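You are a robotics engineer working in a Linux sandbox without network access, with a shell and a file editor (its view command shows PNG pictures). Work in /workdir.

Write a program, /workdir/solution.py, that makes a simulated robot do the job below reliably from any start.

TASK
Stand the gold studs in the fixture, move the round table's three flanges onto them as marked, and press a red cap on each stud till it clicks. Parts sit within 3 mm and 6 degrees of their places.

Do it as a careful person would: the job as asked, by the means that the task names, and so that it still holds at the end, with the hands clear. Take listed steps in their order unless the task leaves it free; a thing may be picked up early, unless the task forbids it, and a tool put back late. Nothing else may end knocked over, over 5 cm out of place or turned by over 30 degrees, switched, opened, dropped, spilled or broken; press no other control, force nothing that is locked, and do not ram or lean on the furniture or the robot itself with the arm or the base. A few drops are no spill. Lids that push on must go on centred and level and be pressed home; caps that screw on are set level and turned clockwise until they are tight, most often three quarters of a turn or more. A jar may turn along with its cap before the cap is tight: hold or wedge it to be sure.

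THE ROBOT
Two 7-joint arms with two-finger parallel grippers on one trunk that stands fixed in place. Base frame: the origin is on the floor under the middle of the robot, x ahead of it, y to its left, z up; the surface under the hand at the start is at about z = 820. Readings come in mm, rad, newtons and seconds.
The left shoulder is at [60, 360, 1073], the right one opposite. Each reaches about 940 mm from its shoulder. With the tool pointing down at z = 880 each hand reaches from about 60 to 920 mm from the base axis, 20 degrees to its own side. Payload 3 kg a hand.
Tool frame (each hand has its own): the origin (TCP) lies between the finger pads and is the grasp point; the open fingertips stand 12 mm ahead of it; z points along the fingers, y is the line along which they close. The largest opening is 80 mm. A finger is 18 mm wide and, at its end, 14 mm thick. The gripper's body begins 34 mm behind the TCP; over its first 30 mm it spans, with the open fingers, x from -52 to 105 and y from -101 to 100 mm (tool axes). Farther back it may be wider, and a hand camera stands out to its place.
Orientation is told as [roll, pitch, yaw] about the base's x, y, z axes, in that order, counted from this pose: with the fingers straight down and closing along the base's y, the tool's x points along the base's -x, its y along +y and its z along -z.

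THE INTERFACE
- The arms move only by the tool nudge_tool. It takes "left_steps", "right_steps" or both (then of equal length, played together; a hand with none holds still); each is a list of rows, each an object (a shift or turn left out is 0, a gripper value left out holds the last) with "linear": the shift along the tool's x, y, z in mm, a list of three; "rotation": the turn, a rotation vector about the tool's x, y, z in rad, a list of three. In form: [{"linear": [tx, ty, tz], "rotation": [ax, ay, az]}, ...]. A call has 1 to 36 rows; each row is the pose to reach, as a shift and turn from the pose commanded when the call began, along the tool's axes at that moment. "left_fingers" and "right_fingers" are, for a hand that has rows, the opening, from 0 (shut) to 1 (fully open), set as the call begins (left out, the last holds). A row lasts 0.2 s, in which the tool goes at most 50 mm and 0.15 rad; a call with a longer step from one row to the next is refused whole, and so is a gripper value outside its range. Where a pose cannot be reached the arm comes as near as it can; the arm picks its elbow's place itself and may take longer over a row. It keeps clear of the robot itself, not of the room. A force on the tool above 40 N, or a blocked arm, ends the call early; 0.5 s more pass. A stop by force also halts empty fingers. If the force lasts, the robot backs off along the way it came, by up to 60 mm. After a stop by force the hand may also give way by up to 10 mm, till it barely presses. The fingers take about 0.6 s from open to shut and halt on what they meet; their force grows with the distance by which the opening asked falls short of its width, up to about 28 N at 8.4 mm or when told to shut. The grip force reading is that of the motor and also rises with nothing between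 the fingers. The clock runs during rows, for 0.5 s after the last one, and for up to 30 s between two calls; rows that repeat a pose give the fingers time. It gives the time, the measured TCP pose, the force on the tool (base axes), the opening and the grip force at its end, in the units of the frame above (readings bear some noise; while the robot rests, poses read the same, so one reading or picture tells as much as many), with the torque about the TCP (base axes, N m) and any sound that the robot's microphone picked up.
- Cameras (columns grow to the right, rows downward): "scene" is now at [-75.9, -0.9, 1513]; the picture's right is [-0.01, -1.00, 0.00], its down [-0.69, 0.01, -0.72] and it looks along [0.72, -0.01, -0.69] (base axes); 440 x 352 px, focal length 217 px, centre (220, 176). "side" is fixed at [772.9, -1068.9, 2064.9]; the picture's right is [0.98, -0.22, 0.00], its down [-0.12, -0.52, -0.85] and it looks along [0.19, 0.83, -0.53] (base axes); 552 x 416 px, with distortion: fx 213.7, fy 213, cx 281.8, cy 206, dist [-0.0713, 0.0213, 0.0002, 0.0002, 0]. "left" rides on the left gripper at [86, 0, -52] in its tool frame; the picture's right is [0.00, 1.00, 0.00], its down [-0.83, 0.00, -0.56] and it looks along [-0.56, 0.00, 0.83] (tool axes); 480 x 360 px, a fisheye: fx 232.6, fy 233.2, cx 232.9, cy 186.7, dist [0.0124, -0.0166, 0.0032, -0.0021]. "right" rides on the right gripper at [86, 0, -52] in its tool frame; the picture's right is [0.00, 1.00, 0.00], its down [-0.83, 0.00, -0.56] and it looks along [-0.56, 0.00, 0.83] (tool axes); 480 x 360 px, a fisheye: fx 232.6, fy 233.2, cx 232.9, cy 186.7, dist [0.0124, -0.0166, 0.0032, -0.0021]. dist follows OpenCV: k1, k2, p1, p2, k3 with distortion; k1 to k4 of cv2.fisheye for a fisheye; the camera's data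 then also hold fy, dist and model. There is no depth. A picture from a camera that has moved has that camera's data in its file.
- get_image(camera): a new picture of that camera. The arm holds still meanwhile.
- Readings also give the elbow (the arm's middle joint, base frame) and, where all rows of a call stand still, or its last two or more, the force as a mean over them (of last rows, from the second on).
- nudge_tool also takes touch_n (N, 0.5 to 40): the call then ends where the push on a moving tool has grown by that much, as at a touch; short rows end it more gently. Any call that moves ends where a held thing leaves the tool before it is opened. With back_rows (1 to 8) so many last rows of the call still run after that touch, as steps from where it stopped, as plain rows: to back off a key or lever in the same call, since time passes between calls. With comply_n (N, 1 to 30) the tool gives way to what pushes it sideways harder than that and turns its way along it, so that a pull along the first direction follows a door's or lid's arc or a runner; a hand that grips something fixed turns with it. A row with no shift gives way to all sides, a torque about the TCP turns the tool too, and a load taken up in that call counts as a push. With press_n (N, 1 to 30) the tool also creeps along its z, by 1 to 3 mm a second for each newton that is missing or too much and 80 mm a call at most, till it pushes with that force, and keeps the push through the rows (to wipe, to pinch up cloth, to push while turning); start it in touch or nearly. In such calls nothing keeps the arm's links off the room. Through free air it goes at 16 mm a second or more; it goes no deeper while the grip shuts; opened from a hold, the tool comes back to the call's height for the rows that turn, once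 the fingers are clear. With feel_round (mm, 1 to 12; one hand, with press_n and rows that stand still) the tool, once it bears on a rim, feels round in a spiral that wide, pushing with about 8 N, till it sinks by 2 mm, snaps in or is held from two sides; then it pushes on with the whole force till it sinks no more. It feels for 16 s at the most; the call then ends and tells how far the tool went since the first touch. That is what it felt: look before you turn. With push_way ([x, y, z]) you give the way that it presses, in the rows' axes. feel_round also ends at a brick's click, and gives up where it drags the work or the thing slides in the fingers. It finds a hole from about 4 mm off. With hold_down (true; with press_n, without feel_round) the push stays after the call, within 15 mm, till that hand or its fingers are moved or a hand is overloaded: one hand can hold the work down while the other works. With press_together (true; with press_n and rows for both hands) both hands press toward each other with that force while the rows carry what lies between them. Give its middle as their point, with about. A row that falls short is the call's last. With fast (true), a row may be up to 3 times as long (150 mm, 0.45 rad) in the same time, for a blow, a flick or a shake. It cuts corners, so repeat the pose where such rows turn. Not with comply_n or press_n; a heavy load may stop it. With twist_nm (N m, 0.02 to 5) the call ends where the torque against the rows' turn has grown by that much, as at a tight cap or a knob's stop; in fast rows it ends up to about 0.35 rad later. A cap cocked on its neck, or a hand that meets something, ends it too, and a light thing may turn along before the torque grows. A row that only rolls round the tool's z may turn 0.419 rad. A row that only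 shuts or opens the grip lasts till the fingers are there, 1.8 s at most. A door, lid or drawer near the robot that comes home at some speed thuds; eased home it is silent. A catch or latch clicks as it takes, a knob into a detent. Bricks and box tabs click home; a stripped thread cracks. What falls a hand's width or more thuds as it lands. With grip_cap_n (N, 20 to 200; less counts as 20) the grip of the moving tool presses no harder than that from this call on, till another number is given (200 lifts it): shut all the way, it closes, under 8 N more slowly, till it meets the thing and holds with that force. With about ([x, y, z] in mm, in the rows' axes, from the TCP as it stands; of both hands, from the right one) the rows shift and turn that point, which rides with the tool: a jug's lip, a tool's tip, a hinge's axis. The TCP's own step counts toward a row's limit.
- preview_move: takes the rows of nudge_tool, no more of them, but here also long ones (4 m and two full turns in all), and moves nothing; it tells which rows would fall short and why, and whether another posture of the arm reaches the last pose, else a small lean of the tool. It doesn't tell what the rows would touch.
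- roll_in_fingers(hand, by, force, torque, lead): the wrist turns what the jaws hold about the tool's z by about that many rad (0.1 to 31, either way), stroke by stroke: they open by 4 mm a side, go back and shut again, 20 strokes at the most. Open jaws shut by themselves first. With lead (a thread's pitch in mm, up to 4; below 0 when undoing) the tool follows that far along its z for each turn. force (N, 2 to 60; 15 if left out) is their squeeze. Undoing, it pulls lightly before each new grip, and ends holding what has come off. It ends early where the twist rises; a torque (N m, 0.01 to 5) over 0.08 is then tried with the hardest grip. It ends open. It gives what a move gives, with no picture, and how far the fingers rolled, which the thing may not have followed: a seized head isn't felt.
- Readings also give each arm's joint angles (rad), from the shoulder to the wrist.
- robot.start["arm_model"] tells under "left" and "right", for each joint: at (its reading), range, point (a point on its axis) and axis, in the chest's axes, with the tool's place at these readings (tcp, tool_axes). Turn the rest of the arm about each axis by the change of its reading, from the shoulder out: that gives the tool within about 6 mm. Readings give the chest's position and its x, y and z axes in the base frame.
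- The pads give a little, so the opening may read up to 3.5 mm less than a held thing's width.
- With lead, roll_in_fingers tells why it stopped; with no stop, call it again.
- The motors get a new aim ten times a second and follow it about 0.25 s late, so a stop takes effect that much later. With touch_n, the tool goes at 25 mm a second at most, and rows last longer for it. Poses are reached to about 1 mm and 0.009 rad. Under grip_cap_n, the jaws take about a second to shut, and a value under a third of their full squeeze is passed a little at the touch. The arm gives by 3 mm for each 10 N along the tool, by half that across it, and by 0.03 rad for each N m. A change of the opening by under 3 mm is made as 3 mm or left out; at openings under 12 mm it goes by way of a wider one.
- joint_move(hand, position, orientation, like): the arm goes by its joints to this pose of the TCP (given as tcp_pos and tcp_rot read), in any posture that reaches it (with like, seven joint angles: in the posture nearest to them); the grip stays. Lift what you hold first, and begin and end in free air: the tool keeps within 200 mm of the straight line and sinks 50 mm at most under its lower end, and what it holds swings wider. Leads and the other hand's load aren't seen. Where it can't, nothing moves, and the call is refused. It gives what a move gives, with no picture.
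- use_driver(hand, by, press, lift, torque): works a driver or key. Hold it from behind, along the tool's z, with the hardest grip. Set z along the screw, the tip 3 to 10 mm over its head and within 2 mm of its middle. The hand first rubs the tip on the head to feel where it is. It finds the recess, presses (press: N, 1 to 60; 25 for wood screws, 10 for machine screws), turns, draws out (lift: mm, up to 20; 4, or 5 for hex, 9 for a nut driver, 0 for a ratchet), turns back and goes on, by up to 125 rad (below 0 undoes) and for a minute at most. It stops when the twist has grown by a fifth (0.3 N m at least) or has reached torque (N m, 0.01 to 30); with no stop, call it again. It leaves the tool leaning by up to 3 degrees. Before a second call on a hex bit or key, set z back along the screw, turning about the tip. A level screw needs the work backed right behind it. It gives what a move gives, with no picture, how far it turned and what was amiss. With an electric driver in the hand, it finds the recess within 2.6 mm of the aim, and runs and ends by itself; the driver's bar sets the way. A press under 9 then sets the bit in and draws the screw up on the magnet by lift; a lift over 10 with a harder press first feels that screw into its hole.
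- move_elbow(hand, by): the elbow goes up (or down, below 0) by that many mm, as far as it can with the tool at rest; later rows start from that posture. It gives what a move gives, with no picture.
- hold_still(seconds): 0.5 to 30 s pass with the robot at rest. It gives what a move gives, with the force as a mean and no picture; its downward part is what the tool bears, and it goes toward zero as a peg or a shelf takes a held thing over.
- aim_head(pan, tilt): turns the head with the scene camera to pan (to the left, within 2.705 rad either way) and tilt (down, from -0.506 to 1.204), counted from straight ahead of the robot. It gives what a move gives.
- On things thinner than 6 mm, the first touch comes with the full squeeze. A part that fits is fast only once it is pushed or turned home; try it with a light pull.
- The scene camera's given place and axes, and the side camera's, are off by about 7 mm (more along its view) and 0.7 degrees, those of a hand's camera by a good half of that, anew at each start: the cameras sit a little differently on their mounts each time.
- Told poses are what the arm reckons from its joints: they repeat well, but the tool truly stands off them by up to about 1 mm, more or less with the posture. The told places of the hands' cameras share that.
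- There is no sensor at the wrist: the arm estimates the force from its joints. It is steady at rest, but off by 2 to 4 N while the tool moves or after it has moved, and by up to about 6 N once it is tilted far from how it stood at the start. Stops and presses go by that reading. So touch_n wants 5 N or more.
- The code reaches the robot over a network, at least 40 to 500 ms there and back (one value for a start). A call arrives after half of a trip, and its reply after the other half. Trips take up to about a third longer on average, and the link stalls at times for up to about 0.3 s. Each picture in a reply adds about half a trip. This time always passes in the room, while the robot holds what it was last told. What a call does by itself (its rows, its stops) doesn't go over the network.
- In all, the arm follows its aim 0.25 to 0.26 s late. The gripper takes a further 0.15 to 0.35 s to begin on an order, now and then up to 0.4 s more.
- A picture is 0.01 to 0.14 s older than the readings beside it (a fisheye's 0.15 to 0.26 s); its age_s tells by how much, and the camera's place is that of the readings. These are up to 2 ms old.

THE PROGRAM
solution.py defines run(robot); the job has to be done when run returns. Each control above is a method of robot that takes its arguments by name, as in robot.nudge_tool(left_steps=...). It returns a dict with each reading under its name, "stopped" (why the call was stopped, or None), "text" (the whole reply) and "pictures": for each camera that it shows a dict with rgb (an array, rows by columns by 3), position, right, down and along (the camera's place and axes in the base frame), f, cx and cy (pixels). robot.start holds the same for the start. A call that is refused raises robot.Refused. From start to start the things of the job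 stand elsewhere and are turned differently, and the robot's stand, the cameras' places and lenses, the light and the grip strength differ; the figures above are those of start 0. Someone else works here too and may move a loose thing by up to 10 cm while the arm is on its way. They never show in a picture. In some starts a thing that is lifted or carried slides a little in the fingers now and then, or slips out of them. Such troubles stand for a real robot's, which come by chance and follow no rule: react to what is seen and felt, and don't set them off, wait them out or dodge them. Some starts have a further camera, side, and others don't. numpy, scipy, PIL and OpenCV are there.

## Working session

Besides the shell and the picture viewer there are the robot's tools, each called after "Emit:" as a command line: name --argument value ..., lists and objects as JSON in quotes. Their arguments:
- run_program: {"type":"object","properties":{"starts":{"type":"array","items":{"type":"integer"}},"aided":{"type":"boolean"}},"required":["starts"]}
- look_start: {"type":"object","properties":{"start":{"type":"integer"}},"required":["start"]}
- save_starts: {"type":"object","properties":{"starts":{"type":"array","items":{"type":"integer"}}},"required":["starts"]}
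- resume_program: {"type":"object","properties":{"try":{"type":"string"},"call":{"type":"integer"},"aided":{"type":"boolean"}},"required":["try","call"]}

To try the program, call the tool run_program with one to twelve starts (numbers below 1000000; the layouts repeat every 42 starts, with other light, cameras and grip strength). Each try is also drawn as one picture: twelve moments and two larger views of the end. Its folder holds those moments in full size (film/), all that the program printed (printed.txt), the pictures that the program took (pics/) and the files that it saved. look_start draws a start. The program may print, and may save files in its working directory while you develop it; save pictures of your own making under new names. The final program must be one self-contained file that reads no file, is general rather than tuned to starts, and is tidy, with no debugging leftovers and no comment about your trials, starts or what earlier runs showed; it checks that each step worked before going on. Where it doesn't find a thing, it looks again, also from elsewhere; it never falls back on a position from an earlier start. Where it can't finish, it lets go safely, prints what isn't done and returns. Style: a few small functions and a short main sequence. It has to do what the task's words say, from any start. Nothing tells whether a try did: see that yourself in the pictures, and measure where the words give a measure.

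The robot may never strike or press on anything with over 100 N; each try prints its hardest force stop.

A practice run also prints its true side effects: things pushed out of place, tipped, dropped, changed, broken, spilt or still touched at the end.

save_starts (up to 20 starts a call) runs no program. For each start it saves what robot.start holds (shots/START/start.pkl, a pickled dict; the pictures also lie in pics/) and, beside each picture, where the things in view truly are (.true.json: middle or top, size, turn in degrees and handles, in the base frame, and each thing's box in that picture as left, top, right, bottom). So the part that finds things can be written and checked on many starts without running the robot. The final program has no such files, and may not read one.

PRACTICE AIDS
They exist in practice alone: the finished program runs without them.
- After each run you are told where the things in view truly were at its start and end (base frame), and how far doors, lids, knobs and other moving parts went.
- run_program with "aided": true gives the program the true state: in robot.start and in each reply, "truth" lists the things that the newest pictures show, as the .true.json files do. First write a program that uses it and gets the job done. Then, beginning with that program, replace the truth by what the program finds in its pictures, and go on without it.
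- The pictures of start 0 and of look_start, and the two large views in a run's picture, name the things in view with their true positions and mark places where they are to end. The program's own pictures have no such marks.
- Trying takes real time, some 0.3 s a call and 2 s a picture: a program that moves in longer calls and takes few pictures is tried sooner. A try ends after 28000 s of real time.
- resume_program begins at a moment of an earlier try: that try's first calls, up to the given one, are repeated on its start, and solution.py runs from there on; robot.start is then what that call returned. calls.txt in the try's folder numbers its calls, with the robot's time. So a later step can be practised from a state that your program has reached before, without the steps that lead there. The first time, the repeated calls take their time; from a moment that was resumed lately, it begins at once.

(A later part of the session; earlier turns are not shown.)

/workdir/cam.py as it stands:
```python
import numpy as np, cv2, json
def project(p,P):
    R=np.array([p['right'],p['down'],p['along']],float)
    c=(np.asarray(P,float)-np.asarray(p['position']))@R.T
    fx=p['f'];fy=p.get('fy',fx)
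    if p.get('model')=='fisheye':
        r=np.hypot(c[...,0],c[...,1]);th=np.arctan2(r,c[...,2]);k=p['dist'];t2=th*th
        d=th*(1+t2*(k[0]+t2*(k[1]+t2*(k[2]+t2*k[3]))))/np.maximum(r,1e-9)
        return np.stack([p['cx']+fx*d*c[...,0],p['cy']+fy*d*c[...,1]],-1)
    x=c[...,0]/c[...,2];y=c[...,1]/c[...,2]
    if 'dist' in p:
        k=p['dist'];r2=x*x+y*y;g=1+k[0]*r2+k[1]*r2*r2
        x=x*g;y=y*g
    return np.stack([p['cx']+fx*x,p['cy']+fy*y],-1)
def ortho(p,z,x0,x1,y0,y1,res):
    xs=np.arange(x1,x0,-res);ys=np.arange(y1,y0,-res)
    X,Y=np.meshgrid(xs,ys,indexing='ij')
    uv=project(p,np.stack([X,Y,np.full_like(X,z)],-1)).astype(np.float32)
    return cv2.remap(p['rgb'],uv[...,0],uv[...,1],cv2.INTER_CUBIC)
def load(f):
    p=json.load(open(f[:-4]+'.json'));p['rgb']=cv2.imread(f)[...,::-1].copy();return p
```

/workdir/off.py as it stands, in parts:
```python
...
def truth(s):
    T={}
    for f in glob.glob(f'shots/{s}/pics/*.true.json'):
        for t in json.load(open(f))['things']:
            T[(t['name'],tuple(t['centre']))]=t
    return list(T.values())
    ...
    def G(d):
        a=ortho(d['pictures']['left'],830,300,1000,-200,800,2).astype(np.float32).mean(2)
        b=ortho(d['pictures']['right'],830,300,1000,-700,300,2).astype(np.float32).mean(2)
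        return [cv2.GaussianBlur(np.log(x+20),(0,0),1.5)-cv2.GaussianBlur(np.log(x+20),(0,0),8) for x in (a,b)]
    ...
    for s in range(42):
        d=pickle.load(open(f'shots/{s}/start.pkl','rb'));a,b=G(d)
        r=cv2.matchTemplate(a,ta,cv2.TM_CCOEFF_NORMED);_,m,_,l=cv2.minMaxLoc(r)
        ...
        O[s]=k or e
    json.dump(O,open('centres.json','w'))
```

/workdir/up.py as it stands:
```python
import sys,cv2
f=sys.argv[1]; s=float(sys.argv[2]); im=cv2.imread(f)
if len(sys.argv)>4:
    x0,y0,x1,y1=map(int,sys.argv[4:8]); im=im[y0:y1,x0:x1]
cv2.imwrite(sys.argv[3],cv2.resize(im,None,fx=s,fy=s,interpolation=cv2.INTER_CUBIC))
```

View /workdir/v/lab.png

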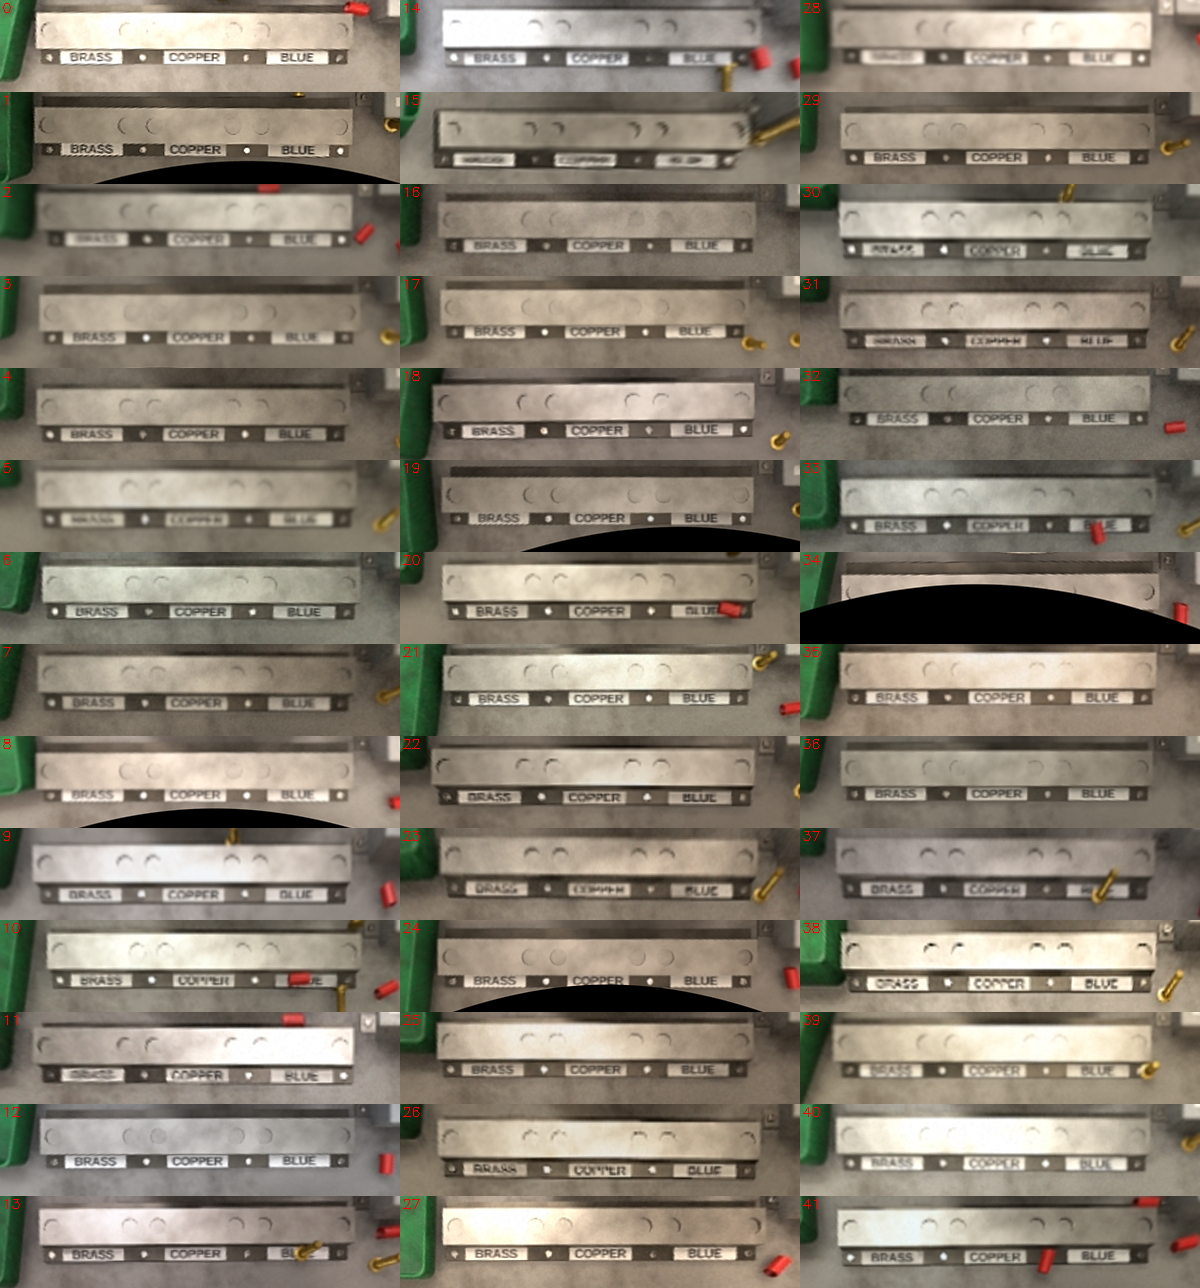

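View /workdir/v/lab2.png

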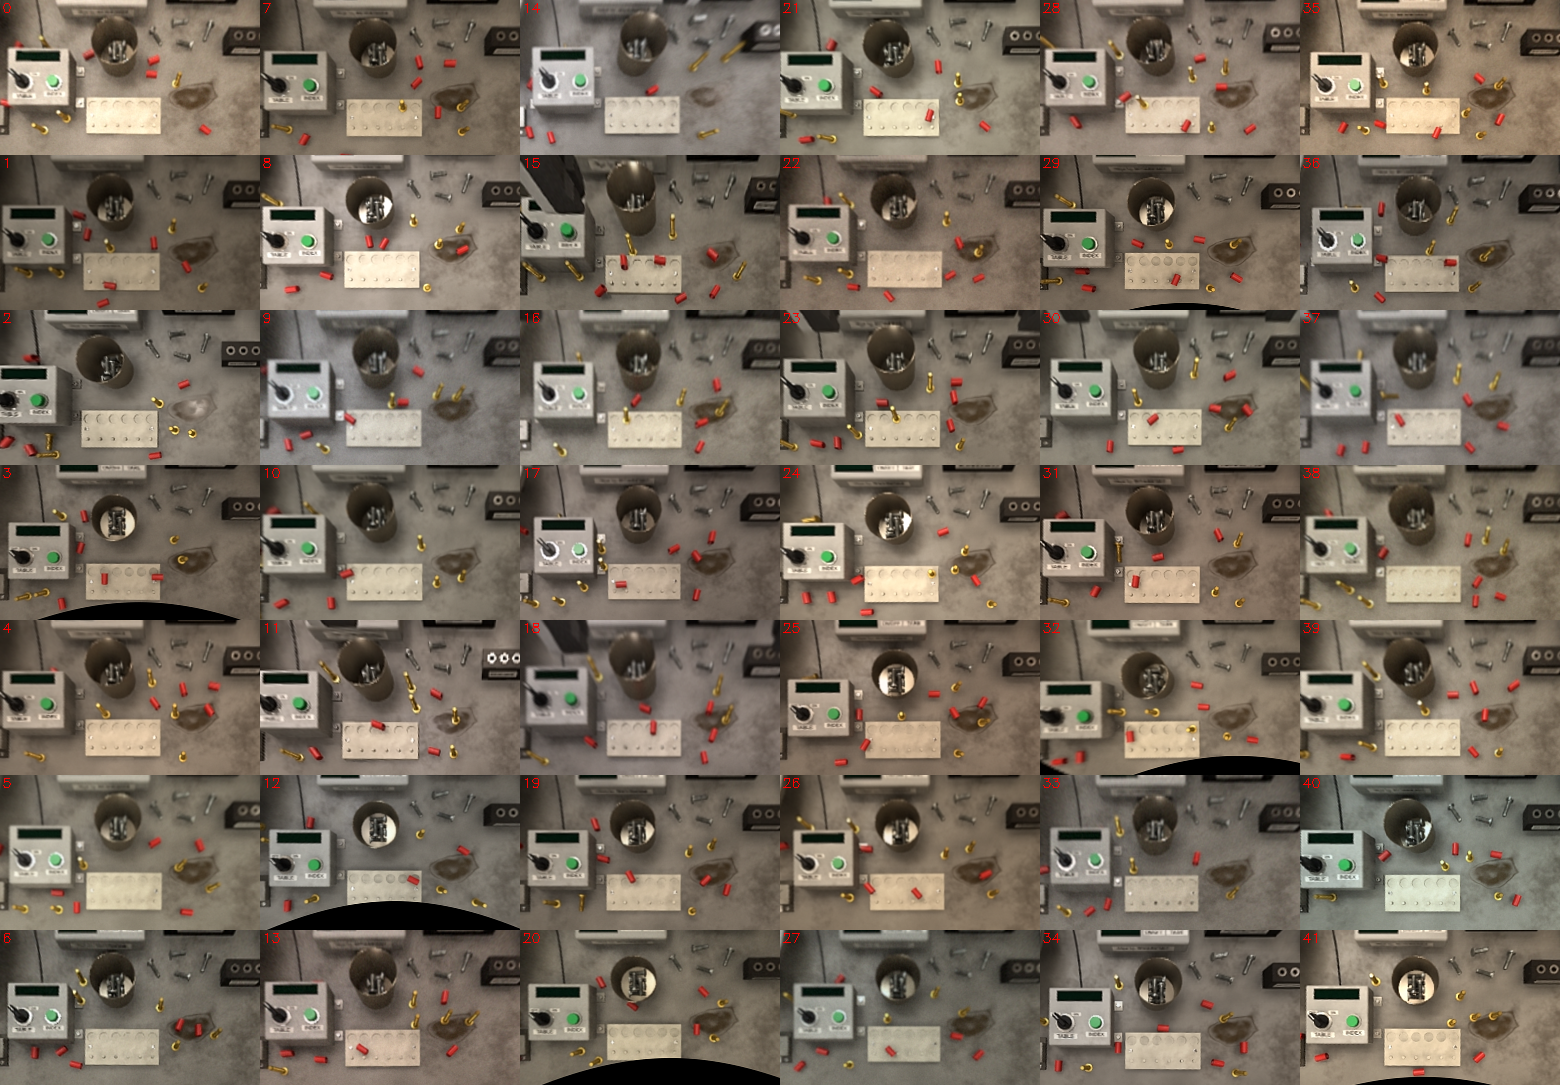

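```bash
cd /workdir; python3 - <<'EOF'
import pickle,cv2,numpy as np,json
from cam import *
from off import truth
C=json.load(open('centres.json'))
res=0.7
X0,X1,Y0,Y1=-340,240,-680,330
acc=[]
for s in range(0,42):
    d=pickle.load(open(f'shots/{s}/start.pkl','rb'));cx,cy=C[str(s)]
    a=ortho(d['pictures']['left'],822,cx+X0,cx+X1,cy+Y0,cy+Y1,res)
    b=ortho(d['pictures']['right'],822,cx+X0,cx+X1,cy+Y0,cy+Y1,res)
    k=int((Y1+190)/res);a[:,k:]=b[:,k:];acc.append(a)
im=np.median(np.array(acc),0).astype(np.uint8).copy()
P=lambda x,y:(int((Y1-y)/res),int((X1-x)/res))
cv2.circle(im,P(0,0),int(190/res),(255,255,255),1)
for s in range(42):
    cx,cy=C[str(s)]
    for t in truth(s):
        x,y=t['centre'][0]-cx,t['centre'][1]-cy
        if t['name']=='gold stud':
            cv2.circle(im,P(x,y),5,(255,255,0) if t['tilt']<20 else (0,255,0),-1)
        elif 'cap' in t['name']: cv2.circle(im,P(x,y),5,(255,0,0),-1)
        elif 'flange' in t['name']: cv2.circle(im,P(x,y),3,(0,0,255),-1)
        else: continue
        if np.hypot(x,y)<215 and 'flange' not in t['name']:
            cv2.putText(im,str(s),P(x,y-4),0,.35,(255,255,255)); print(s,t['name'],x,y,round(np.hypot(x,y)),t['tilt'],t['yaw'])
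cv2.imwrite('v/a.png',im[...,::-1])
EOF
```

```text
0 gold stud -181.0 -8.0 181 97 91.0
0 gold stud -164.0 -57.0 174 0 -99.0
0 red thread cap -89.0 -185.0 205 90 67.0
1 gold stud -187.0 -98.0 211 97 101.0
2 gold stud -146.0 -46.0 153 0 -155.0
3 red thread cap -160.0 -50.0 168 90 175.0
4 gold stud -144.0 -24.0 146 0 -166.0
4 red thread cap -166.0 -130.0 211 90 -174.0
5 gold stud -147.0 -105.0 181 0 -99.0
5 red thread cap -145.0 -144.0 204 90 -110.0
6 gold stud -169.0 -64.0 181 0 54.0
6 red thread cap -123.0 -92.0 154 90 -97.0
7 gold stud -160.0 -82.0 180 0 -71.0
7 gold stud -95.0 -99.0 137 0 -179.0
8 gold stud -101.0 -93.0 137 0 101.0
8 gold stud -89.0 -188.0 208 0 63.0
8 red thread cap -183.0 -92.0 205 90 40.0
9 gold stud -206.0 -23.0 207 0 155.0
9 gold stud -157.0 -9.0 157 0 -164.0
9 red thread cap -106.0 -163.0 194 90 -147.0
10 red thread cap -84.0 -179.0 198 90 41.0
10 red thread cap -161.0 -136.0 211 90 -36.0
11 red thread cap -155.0 -119.0 195 90 -73.0
12 gold stud -97.0 -141.0 171 0 -144.0
12 red thread cap -138.0 -106.0 174 90 14.0
14 gold stud -125.0 -74.0 145 0 163.0
14 red thread cap -173.0 -54.0 181 90 111.0
15 gold stud -91.0 -148.0 174 0 175.0
16 gold stud -129.0 -77.0 150 0 -164.0
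17 red thread cap -117.0 -142.0 184 90 153.0
18 gold stud -138.0 -87.0 163 0 28.0
19 red thread cap -129.0 -134.0 186 90 173.0
20 red thread cap -133.0 -119.0 178 90 -55.0
21 gold stud -132.0 -82.0 155 0 104.0
22 gold stud -174.0 -76.0 190 0 -149.0
23 gold stud -160.0 -35.0 164 0 -179.0
24 gold stud -133.0 -68.0 149 0 2.0
25 gold stud -167.0 -126.0 209 0 -84.0
26 red thread cap -150.0 -66.0 164 90 98.0
26 red thread cap -131.0 -139.0 191 90 12.0
27 gold stud -147.0 -59.0 158 0 -71.0
28 gold stud -88.0 -177.0 198 0 165.0
29 gold stud -153.0 -100.0 183 0 76.0
30 gold stud -115.0 -113.0 161 0 -178.0
30 gold stud -110.0 -56.0 123 0 -117.0
31 gold stud -105.0 -122.0 161 0 156.0
31 red thread cap -150.0 -114.0 188 90 -72.0
32 gold stud -173.0 -94.0 197 0 -122.0
33 gold stud -139.0 -130.0 190 0 66.0
33 gold stud -177.0 -72.0 191 0 -104.0
35 red thread cap -118.0 -114.0 164 90 127.0
36 red thread cap -140.0 -52.0 149 90 -162.0
37 gold stud -137.0 -157.0 208 0 -89.0
38 gold stud -121.0 -89.0 150 0 78.0
39 gold stud -152.0 -92.0 178 0 -168.0
40 gold stud -87.0 -121.0 149 0 -96.0
40 red thread cap -172.0 -114.0 206 90 -75.0
40 red thread cap -122.0 -121.0 172 90 177.0
41 red thread cap -145.0 -98.0 175 90 58.0
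```

View /workdir/v/a.png

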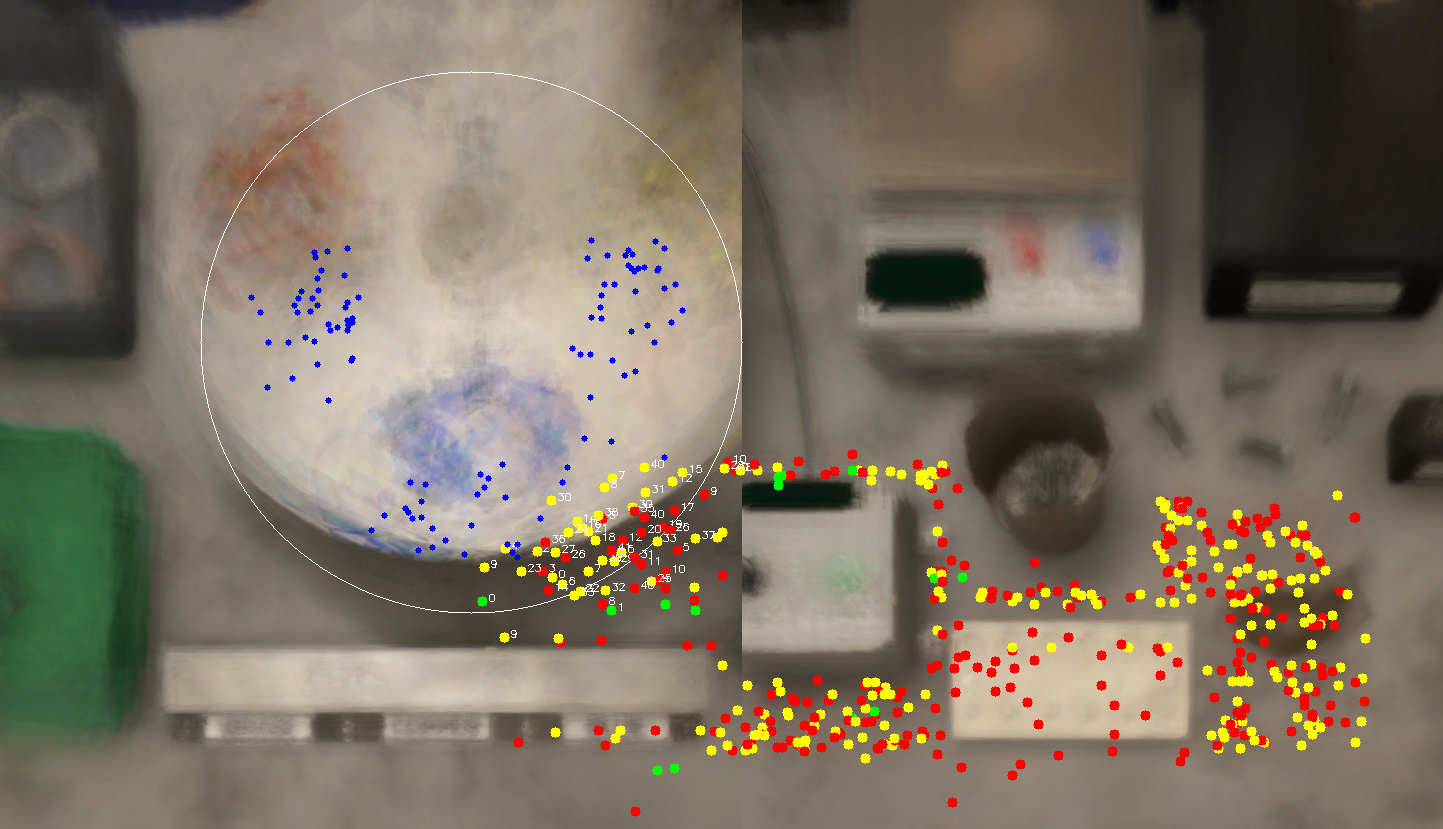

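```bash
cd /workdir
cat > base.py <<'EOF'
import numpy as np, cv2, pickle, time, os
from scipy.spatial.transform import Rotation as Rot
DOWN=np.diag([-1.,1,-1])
def rot(axis,deg): return Rot.from_euler(axis,deg,degrees=True).as_matrix()
def ori(yaw=0,pitch=0,roll=0): return rot('z',yaw)@rot('y',pitch)@rot('x',roll)@DOWN
class Arm:
    def __init__(s,robot,side): s.robot=robot; s.side=side; s.take(robot.start)
    def take(s,r):
        s.r=r; s.p=np.array(r[s.side+'_tcp_pos']); s.R=Rot.from_euler('xyz',r[s.side+'_tcp_rot']).as_matrix()@DOWN
        s.f=np.array(r[s.side+'_contact_force']); s.w=r[s.side+'_grip_width']; s.q=np.array(r[s.side+'_joint angles']); return r
    def move(s,p=None,R=None,grip=None,step=40,hold=0,**kw):
        p=s.p if p is None else np.array(p,float); R=s.R if R is None else R
        while True:
            d=s.R.T@(p-s.p); a=Rot.from_matrix(s.R.T@R).as_rotvec()
            n=max(1,int(np.ceil(max(np.linalg.norm(d)/step,np.linalg.norm(a)/0.12))))
            rows=[dict(linear=list(map(float,d*i/n)),rotation=list(map(float,a*i/n))) for i in range(1,n+1)]
            rows+=[rows[-1]]*hold
            if grip is not None: kw[s.side+'_fingers']=grip/80
            r=s.take(s.robot.nudge_tool(**{s.side+'_steps':rows[:36]},**kw))
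            if n<=36 or r['stopped']: return r
    def jmove(s,p,R,like=None):
        kw={} if like is None else dict(like=list(map(float,like)))
        return s.take(s.robot.joint_move(hand=s.side,position=list(map(float,p)),orientation=list(map(float,Rot.from_matrix(R@DOWN).as_euler('xyz'))),**kw))
    def look(s,name=None,cam=None):
        cam=cam or s.side
        r=s.robot.get_image(camera=cam); pic=dict(r['pictures'][cam]); pic['tcp']=s.p; pic['R']=s.R; pic['w']=s.w
        if name: pickle.dump(pic,open(name+'.pkl','wb')); cv2.imwrite(name+'.png',pic['rgb'][...,::-1])
        return pic
EOF
cat base.py > solution.py; cat >> solution.py <<'EOF'
def run(robot):
    print(os.getcwd(), os.listdir('.'), dir(robot))
    L=Arm(robot,'left'); Rr=Arm(robot,'right')
    t=time.time()
    r=L.move([570,275,1000],ori()); print(time.time()-t, r['text'], list(r.keys()), list(r['pictures']))
    print([ (k,v) for k,v in r.items() if k=='truth'])
    t=time.time()
    r=robot.get_image(camera='left'); print(time.time()-t, r['text'], list(r.keys()))
    L.look('a1')
    r=L.move([570,275,910],ori()); L.look('a2')
    r=L.move([570,400,910],ori()); L.look('a3')
    r=L.move([570,275,1000],ori())
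    r=L.move([420,200,1000],ori(0,-45)); 
    r=L.move([420,200,900],ori(0,-45)); L.look('a4'); print(r['text'])
    r=L.move([420,200,1000],ori(0,-45)); 
    r=L.move([420,100,1050],ori(0,0)); 
    r=Rr.move([420,-150,1050],ori(90,-40)); Rr.look('b1'); print(r['text'])
    r=L.move([420,100,1050],ori(90,0));  Rr.look('b2')
    r=L.move([420,100,1050],ori(90,0),grip=0,hold=5);  Rr.look('b3'); L.look('b4')
    r=L.move([420,100,1050],ori(0,0));  Rr.look('b5')
EOF
```

```text
(no output)
```

Emit:
run_program --starts '[0]' --aided true

```text
start 0: the program ran to its end; ended at 28 s after 22 calls; force stops 0; side effects: none; picture: runs/005_start0/film.png
truly, at the start (base frame, mm): gold stud middle [634.0, 267.0, 827.0], turned 91.0 degrees; gold stud middle [651.0, 218.0, 838.0], turned -99.0 degrees; gold stud middle [547.0, 35.0, 838.0], turned -56.0 degrees; gold stud middle [574.0, -15.0, 838.0], turned 151.0 degrees; gold stud middle [655.0, -261.0, 838.0], turned -24.0 degrees; gold stud middle [725.0, 21.0, 838.0], turned 55.0 degrees; brass flange middle [748.0, 196.0, 893.0], turned 13.0 degrees; copper flange middle [832.0, 358.0, 894.0], turned 16.0 degrees; blue flange middle [684.0, 345.0, 894.0], turned 73.0 degrees; red thread cap middle [672.0, -205.0, 827.0], turned 176.0 degrees; red thread cap middle [603.0, 107.0, 831.0], turned -93.0 degrees; red thread cap middle [713.0, -65.0, 827.0], turned 29.0 degrees; red thread cap middle [703.0, -210.0, 827.0], turned -155.0 degrees; red thread cap middle [726.0, 90.0, 827.0], turned 67.0 degrees; red thread cap middle [550.0, -325.0, 827.0], turned 144.0 degrees; round table index button middle [631.0, -9.0, 865.0], slid to -0.0 (shut 0.0, open 4.0)
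truly, at the end (base frame, mm): gold stud middle [634.0, 267.0, 827.0], turned 91.0 degrees; gold stud middle [651.0, 218.0, 838.0], turned -99.0 degrees; gold stud middle [547.0, 35.0, 838.0], turned -56.0 degrees; gold stud middle [574.0, -15.0, 838.0], turned 151.0 degrees; gold stud middle [725.0, 21.0, 838.0], turned 55.0 degrees; brass flange middle [748.0, 196.0, 893.0], turned 13.0 degrees; copper flange middle [832.0, 358.0, 894.0], turned 16.0 degrees; blue flange middle [684.0, 345.0, 894.0], turned 73.0 degrees; red thread cap middle [603.0, 107.0, 831.0], turned -93.0 degrees; red thread cap middle [713.0, -65.0, 827.0], turned 29.0 degrees; red thread cap middle [726.0, 90.0, 827.0], turned 67.0 degrees; round table power switch middle [631.0, 52.0, 872.0], turned to 0.0 degrees (shut 0.0, open 90.0); round table index button middle [631.0, -9.0, 865.0], slid to -0.0 (shut 0.0, open 4.0); stud middle [699.0, -139.0, 841.0], turned 88.0 degrees; stud middle [711.0, -125.0, 840.0], turned -87.0 degrees; steel cup middle [710.0, -130.0, 845.0], turned -90.0 degrees
truly, parts that move: round table index button slides from 0 (shut) to 4 (open) mm: -0 at the start, -0 to -0 on the way, -0 at the end; round table power switch turns from 0 (shut) to 90 (open) degrees: 0 at the start, 0 to 0 on the way, 0 at the end
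]}, {'name': 'red thread cap', 'centre': [703.0, -210.0, 827.0], 'size': [14.0, 14.0, 24.0], 'yaw': -155.0, 'tilt': 90, 'foot_top_z': [818.0, 835.0]}, {'name': 'red thread cap', 'centre': [726.0, 90.0, 827.0], 'size': [14.0, 14.0, 24.0], 'yaw': 67.0, 'tilt': 90, 'foot_top_z': [818.0, 835.0]}, {'name': 'red thread cap', 'centre': [550.0, -325.0, 827.0], 'size': [14.0, 14.0, 24.0], 'yaw': 144.0, 'tilt': 90, 'foot_top_z': [819.0, 835.0]}, {'name': 'round table power switch', 'centre': [631.0, 52.0, 872.0], 'handles': [[631.0, 52.0, 878.0]], 'moves': 'turns', 'axis': [0.0, 0.0, -1.0], 'pivot': [631.0, 52.0, 860.0], 'now': 0.0, 'shut_open': [0.0, 90.0]}])]
0.9171979427337646 taken ['stopped', 'text', 'taken', 'truth', 'pictures']
time_s: 11.1
left_tcp_pos: [420.0, 199.2, 932.3]
left_tcp_rot: [0.009, -0.782, -0.004]
left_contact_force: [-0.7, -0.6, -1.1]
left_torque: [0.12, -0.05, 0.02]
left_grip_width: 80.0
left_finger_force: 0.1
left_joint angles: [1.388, -0.546, -1.052, 2.89, -2.04, 0.696, 2.07]
left_elbow: [107.3, 500.0, 1364.1]
left hand out of reach, approached as far as the arm can: row 3 (row 3: the arm would meet the robot's body; short by 32.0 mm and 0.0 rad)
right_tcp_pos: [526.2, -186.6, 1129.4]
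right_tcp_rot: [0.0, 0.0, 0.0]
right_contact_force: [-1.2, -0.4, -0.7]
right_torque: [0.11, -0.1, -0.06]
right_grip_width: 80.0
right_finger_force: 0.0
right_joint angles: [0.232, -0.19, 0.117, 2.131, 0.023, 1.199, 0.339]
right_elbow: [78.0, -346.2, 1399.0]
left joints allow a turn about the tool's z of: [5.934, 0.0]
chest position: [0.1, -0.1, 1073.0]
chest axes: [[1.0, -0.0001, 0.0], [0.0001, 1.0, 0.0001], [0.0, -0.0001, 1.0]]
head pan, tilt: [-0.01, 0.764]
time_s: 17.8
left_tcp_pos: [419.2, 100.5, 1049.3]
left_tcp_rot: [-0.003, -0.009, -0.005]
left_contact_force: [-1.6, 0.4, -1.6]
left_torque: [0.1, -0.04, -0.04]
left_grip_width: 80.0
left_finger_force: 0.0
left_joint angles: [1.772, -0.613, -1.051, 2.416, -0.588, 1.129, 1.079]
left_elbow: [160.1, 491.0, 1355.0]
right_tcp_pos: [420.3, -150.1, 1050.0]
right_tcp_rot: [0.0, -0.7, 1.569]
right_contact_force: [0.6, -1.7, -0.5]
right_torque: [0.24, 0.01, 0.04]
right_grip_width: 80.0
right_finger_force: 0.2
right_joint angles: [0.768, -0.501, -0.417, 2.709, 0.696, 0.744, -1.684]
right_elbow: [22.1, -443.0, 1385.9]
right joints allow a turn about the tool's z of: [3.84, -3.142]
chest position: [0.1, -0.0, 1073.0]
chest axes: [[1.0, 0.0, -0.0001], [0.0, 1.0, 0.0], [0.0001, 0.0, 1.0]]
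head pan, tilt: [-0.01, 0.764]
```

```bash
cd /workdir; ls -R runs/005_start0 | head -70; cut -c1-600 runs/005_start0/printed.txt | head -40; cat runs/005_start0/calls.txt | cut -c1-200| head -30; grep -o "'name': '[a-z ]*'" runs/005_start0/printed.txt | sort | uniq -c
```

```text
runs/005_start0:
a1.pkl
a1.png
a2.pkl
a2.png
a3.pkl
a3.png
a4.pkl
a4.png
b1.pkl
b1.png
b2.pkl
b2.png
b3.pkl
b3.png
b4.pkl
b4.png
b5.pkl
b5.png
calls.txt
film
film.png
pics
printed.txt
solution.py

runs/005_start0/film:
00_0s.png
01_0s.png
02_6s.png
03_6s.png
04_11s.png
05_11s.png
06_18s.png
07_18s.png
08_23s.png
09_23s.png
10_28s.png
11_28s.png

runs/005_start0/pics:
000_left.json
000_left.png
000_right.json
000_right.png
000_scene.json
000_scene.png
000_side.json
000_side.png
002_left.json
002_left.png
003_left.json
003_left.png
005_left.json
005_left.png
007_left.json
007_left.png
013_left.json
013_left.png
018_right.json
018_right.png
020_right.json
020_right.png
023_right.json
023_right.png
024_left.json
024_left.png
026_right.json
026_right.png
/workdir/runs/005_start0 ['.link', 'solution.py', 'printed.txt', 'pics'] ['Refused', '__class__', '__delattr__', '__dict__', '__dir__', '__doc__', '__eq__', '__firstlineno__', '__format__', '__ge__', '__getattr__', '__getattribute__', '__getstate__', '__gt__', '__hash__', '__init__', '__init_subclass__', '__le__', '__lt__', '__module__', '__ne__', '__new__', '__reduce__', '__reduce_ex__', '__repr__', '__setattr__', '__sizeof__', '__static_attributes__', '__str__', '__subclasshook__', '__weakref__', '_answer', '_n', 'start']
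0.6408517360687256 time_s: 1.4
left_tcp_pos: [570.0, 274.5, 1000.4]
left_tcp_rot: [0.002, -0.002, -0.002]
left_contact_force: [0.0, -0.1, -0.6]
left_torque: [0.06, 0.13, -0.09]
left_grip_width: 80.0
left_finger_force: 0.0
left_joint angles: [0.127, -0.005, 0.04, 2.269, -0.002, 0.876, 0.166]
left_elbow: [139.9, 347.0, 1389.0]
right_tcp_pos: [526.0, -186.6, 1129.7]
right_tcp_rot: [0.0, 0.0, 0.0]
right_contact_force: [-0.1, -0.1, 0.3]
right_torque: [-0.01, -0.02, 0.09]
right_grip_width: 80.0
right_finger_force: 0.0
right_joint angles: [0.23, -0.19, 0.117, 2.131, 0.023, 1.201, 0.337]
right_elbow: [78.0, -346.2, 1399.0]
left joints allow a turn about the tool's z of: [3.665, -1.745]
chest position: [-0.2, -0.0, 1073.0]
chest axes: [[1.0, 0.0, 0.0002], [0.0, 1.0, 0.0], [-0.0002, 0.0, 1.0]]
head pan, tilt: [-0.01, 0.764] ['stopped', 'text', 'time_s', 'left_tcp_pos', 'left_tcp_rot', 'left_contact_force', 'left_torque', 'left_grip_width', 'left_finger_force', 'left_joint angles', 'left_elbow', 'right_tcp_pos', 'right_tcp_rot', 'right_contact_force', 'right_torque', 'right_grip_width', 'right_finger_force', 'right_joint angles', 'right_elbow', "left joints allow a turn about the tool's z of", 'chest position', 'chest axes', 'head pan, tilt', 'truth', 'pictures'] []
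[('truth', [{'name': 'gold stud', 'centre': [634.0, 267.0, 827.0], 'size': [18.0, 18.0, 37.0], 'yaw': 91.0, 'tilt': 97, 'foot_top_z': [812.0, 842.0]}, {'name': 'gold stud', 'centre': [651.0, 218.0, 838.0], 'size': [18.0, 18.0, 37.0], 'yaw': -99.0, 'tilt': 0, 'foot_top_z': [820.0, 857.0]}, {'name': 'gold stud', 'centre': [547.0, 35.0, 838.0], 'size': [18.0, 18.0, 37.0], 'yaw': -56.0, 'tilt': 0, 'foot_top_z': [820.0, 857.0]}, {'name': 'gold stud', 'centre': [574.0, -15.0, 838.0], 'size': [18.0, 18.0, 37.0], 'yaw': 151.0, 'tilt': 0, 'foot_top_z': [820.0, 857.0]}, {'name': 'gold stud', 'centre': [
0.9171979427337646 taken ['stopped', 'text', 'taken', 'truth', 'pictures']
time_s: 11.1
left_tcp_pos: [420.0, 199.2, 932.3]
left_tcp_rot: [0.009, -0.782, -0.004]
left_contact_force: [-0.7, -0.6, -1.1]
left_torque: [0.12, -0.05, 0.02]
left_grip_width: 80.0
left_finger_force: 0.1
left_joint angles: [1.388, -0.546, -1.052, 2.89, -2.04, 0.696, 2.07]
left_elbow: [107.3, 500.0, 1364.1]
left hand out of reach, approached as far as the arm can: row 3 (row 3: the arm would meet the robot's body; short by 32.0 mm and 0.0 rad)
right_tcp_pos: [526.2, -186.6, 1129.4]
right_tcp_rot: [0.0, 0.0, 0.0]
right_contact_force: [-1.2, -0.4, -0.7]
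right_torque: [0.11, -0.1, -0.06]
right_grip_width: 80.0
right_finger_force: 0.0
1 1.4 s nudge_tool
2 1.5 s get_image
3 1.6 s get_image
4 2.9 s nudge_tool
5 3.0 s get_image
6 4.4 s nudge_tool
7 4.5 s get_image
8 6.0 s nudge_tool
9 9.1 s nudge_tool
10 11.1 s nudge_tool
11 11.2 s get_image
12 12.2 s nudge_tool
13 14.2 s nudge_tool
14 17.8 s nudge_tool
15 17.9 s get_image
16 21.5 s nudge_tool
17 21.6 s get_image
18 23.4 s nudge_tool
19 23.5 s get_image
20 23.7 s get_image
21 27.4 s nudge_tool
22 27.5 s get_image
      1 'name': 'blue flange'
      1 'name': 'brass flange'
      1 'name': 'copper flange'
      6 'name': 'gold stud'
      6 'name': 'red thread cap'
      1 'name': 'round table power switch'
```

```bash
cd /workdir; cat > mont.py <<'EOF'
import sys,cv2,numpy as np
# mont.py out cols scale files...
out=sys.argv[1];c=int(sys.argv[2]);s=float(sys.argv[3]);fs=sys.argv[4:]
ims=[]
for f in fs:
    im=cv2.imread(f);im=cv2.resize(im,None,fx=s,fy=s,interpolation=cv2.INTER_CUBIC if s>1 else cv2.INTER_AREA)
    cv2.putText(im,f.split('/')[-1][:-4],(3,14),0,.5,(0,255,0),1);ims.append(im)
h=max(i.shape[0] for i in ims);w=max(i.shape[1] for i in ims)
ims=[cv2.copyMakeBorder(i,0,h-i.shape[0],0,w-i.shape[1],0) for i in ims]
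while len(ims)%c: ims.append(np.zeros_like(ims[0]))
cv2.imwrite(out,np.vstack([np.hstack(ims[i:i+c]) for i in range(0,len(ims),c)]))
EOF
cd runs/005_start0; python3 ../../mont.py ../../v/a.png 2 1.6 a1.png a2.png a3.png a4.png;  python3 ../../mont.py ../../v/b.png 2 1.6 b1.png b2.png b4.png b5.png
```

```text
(no output)
```

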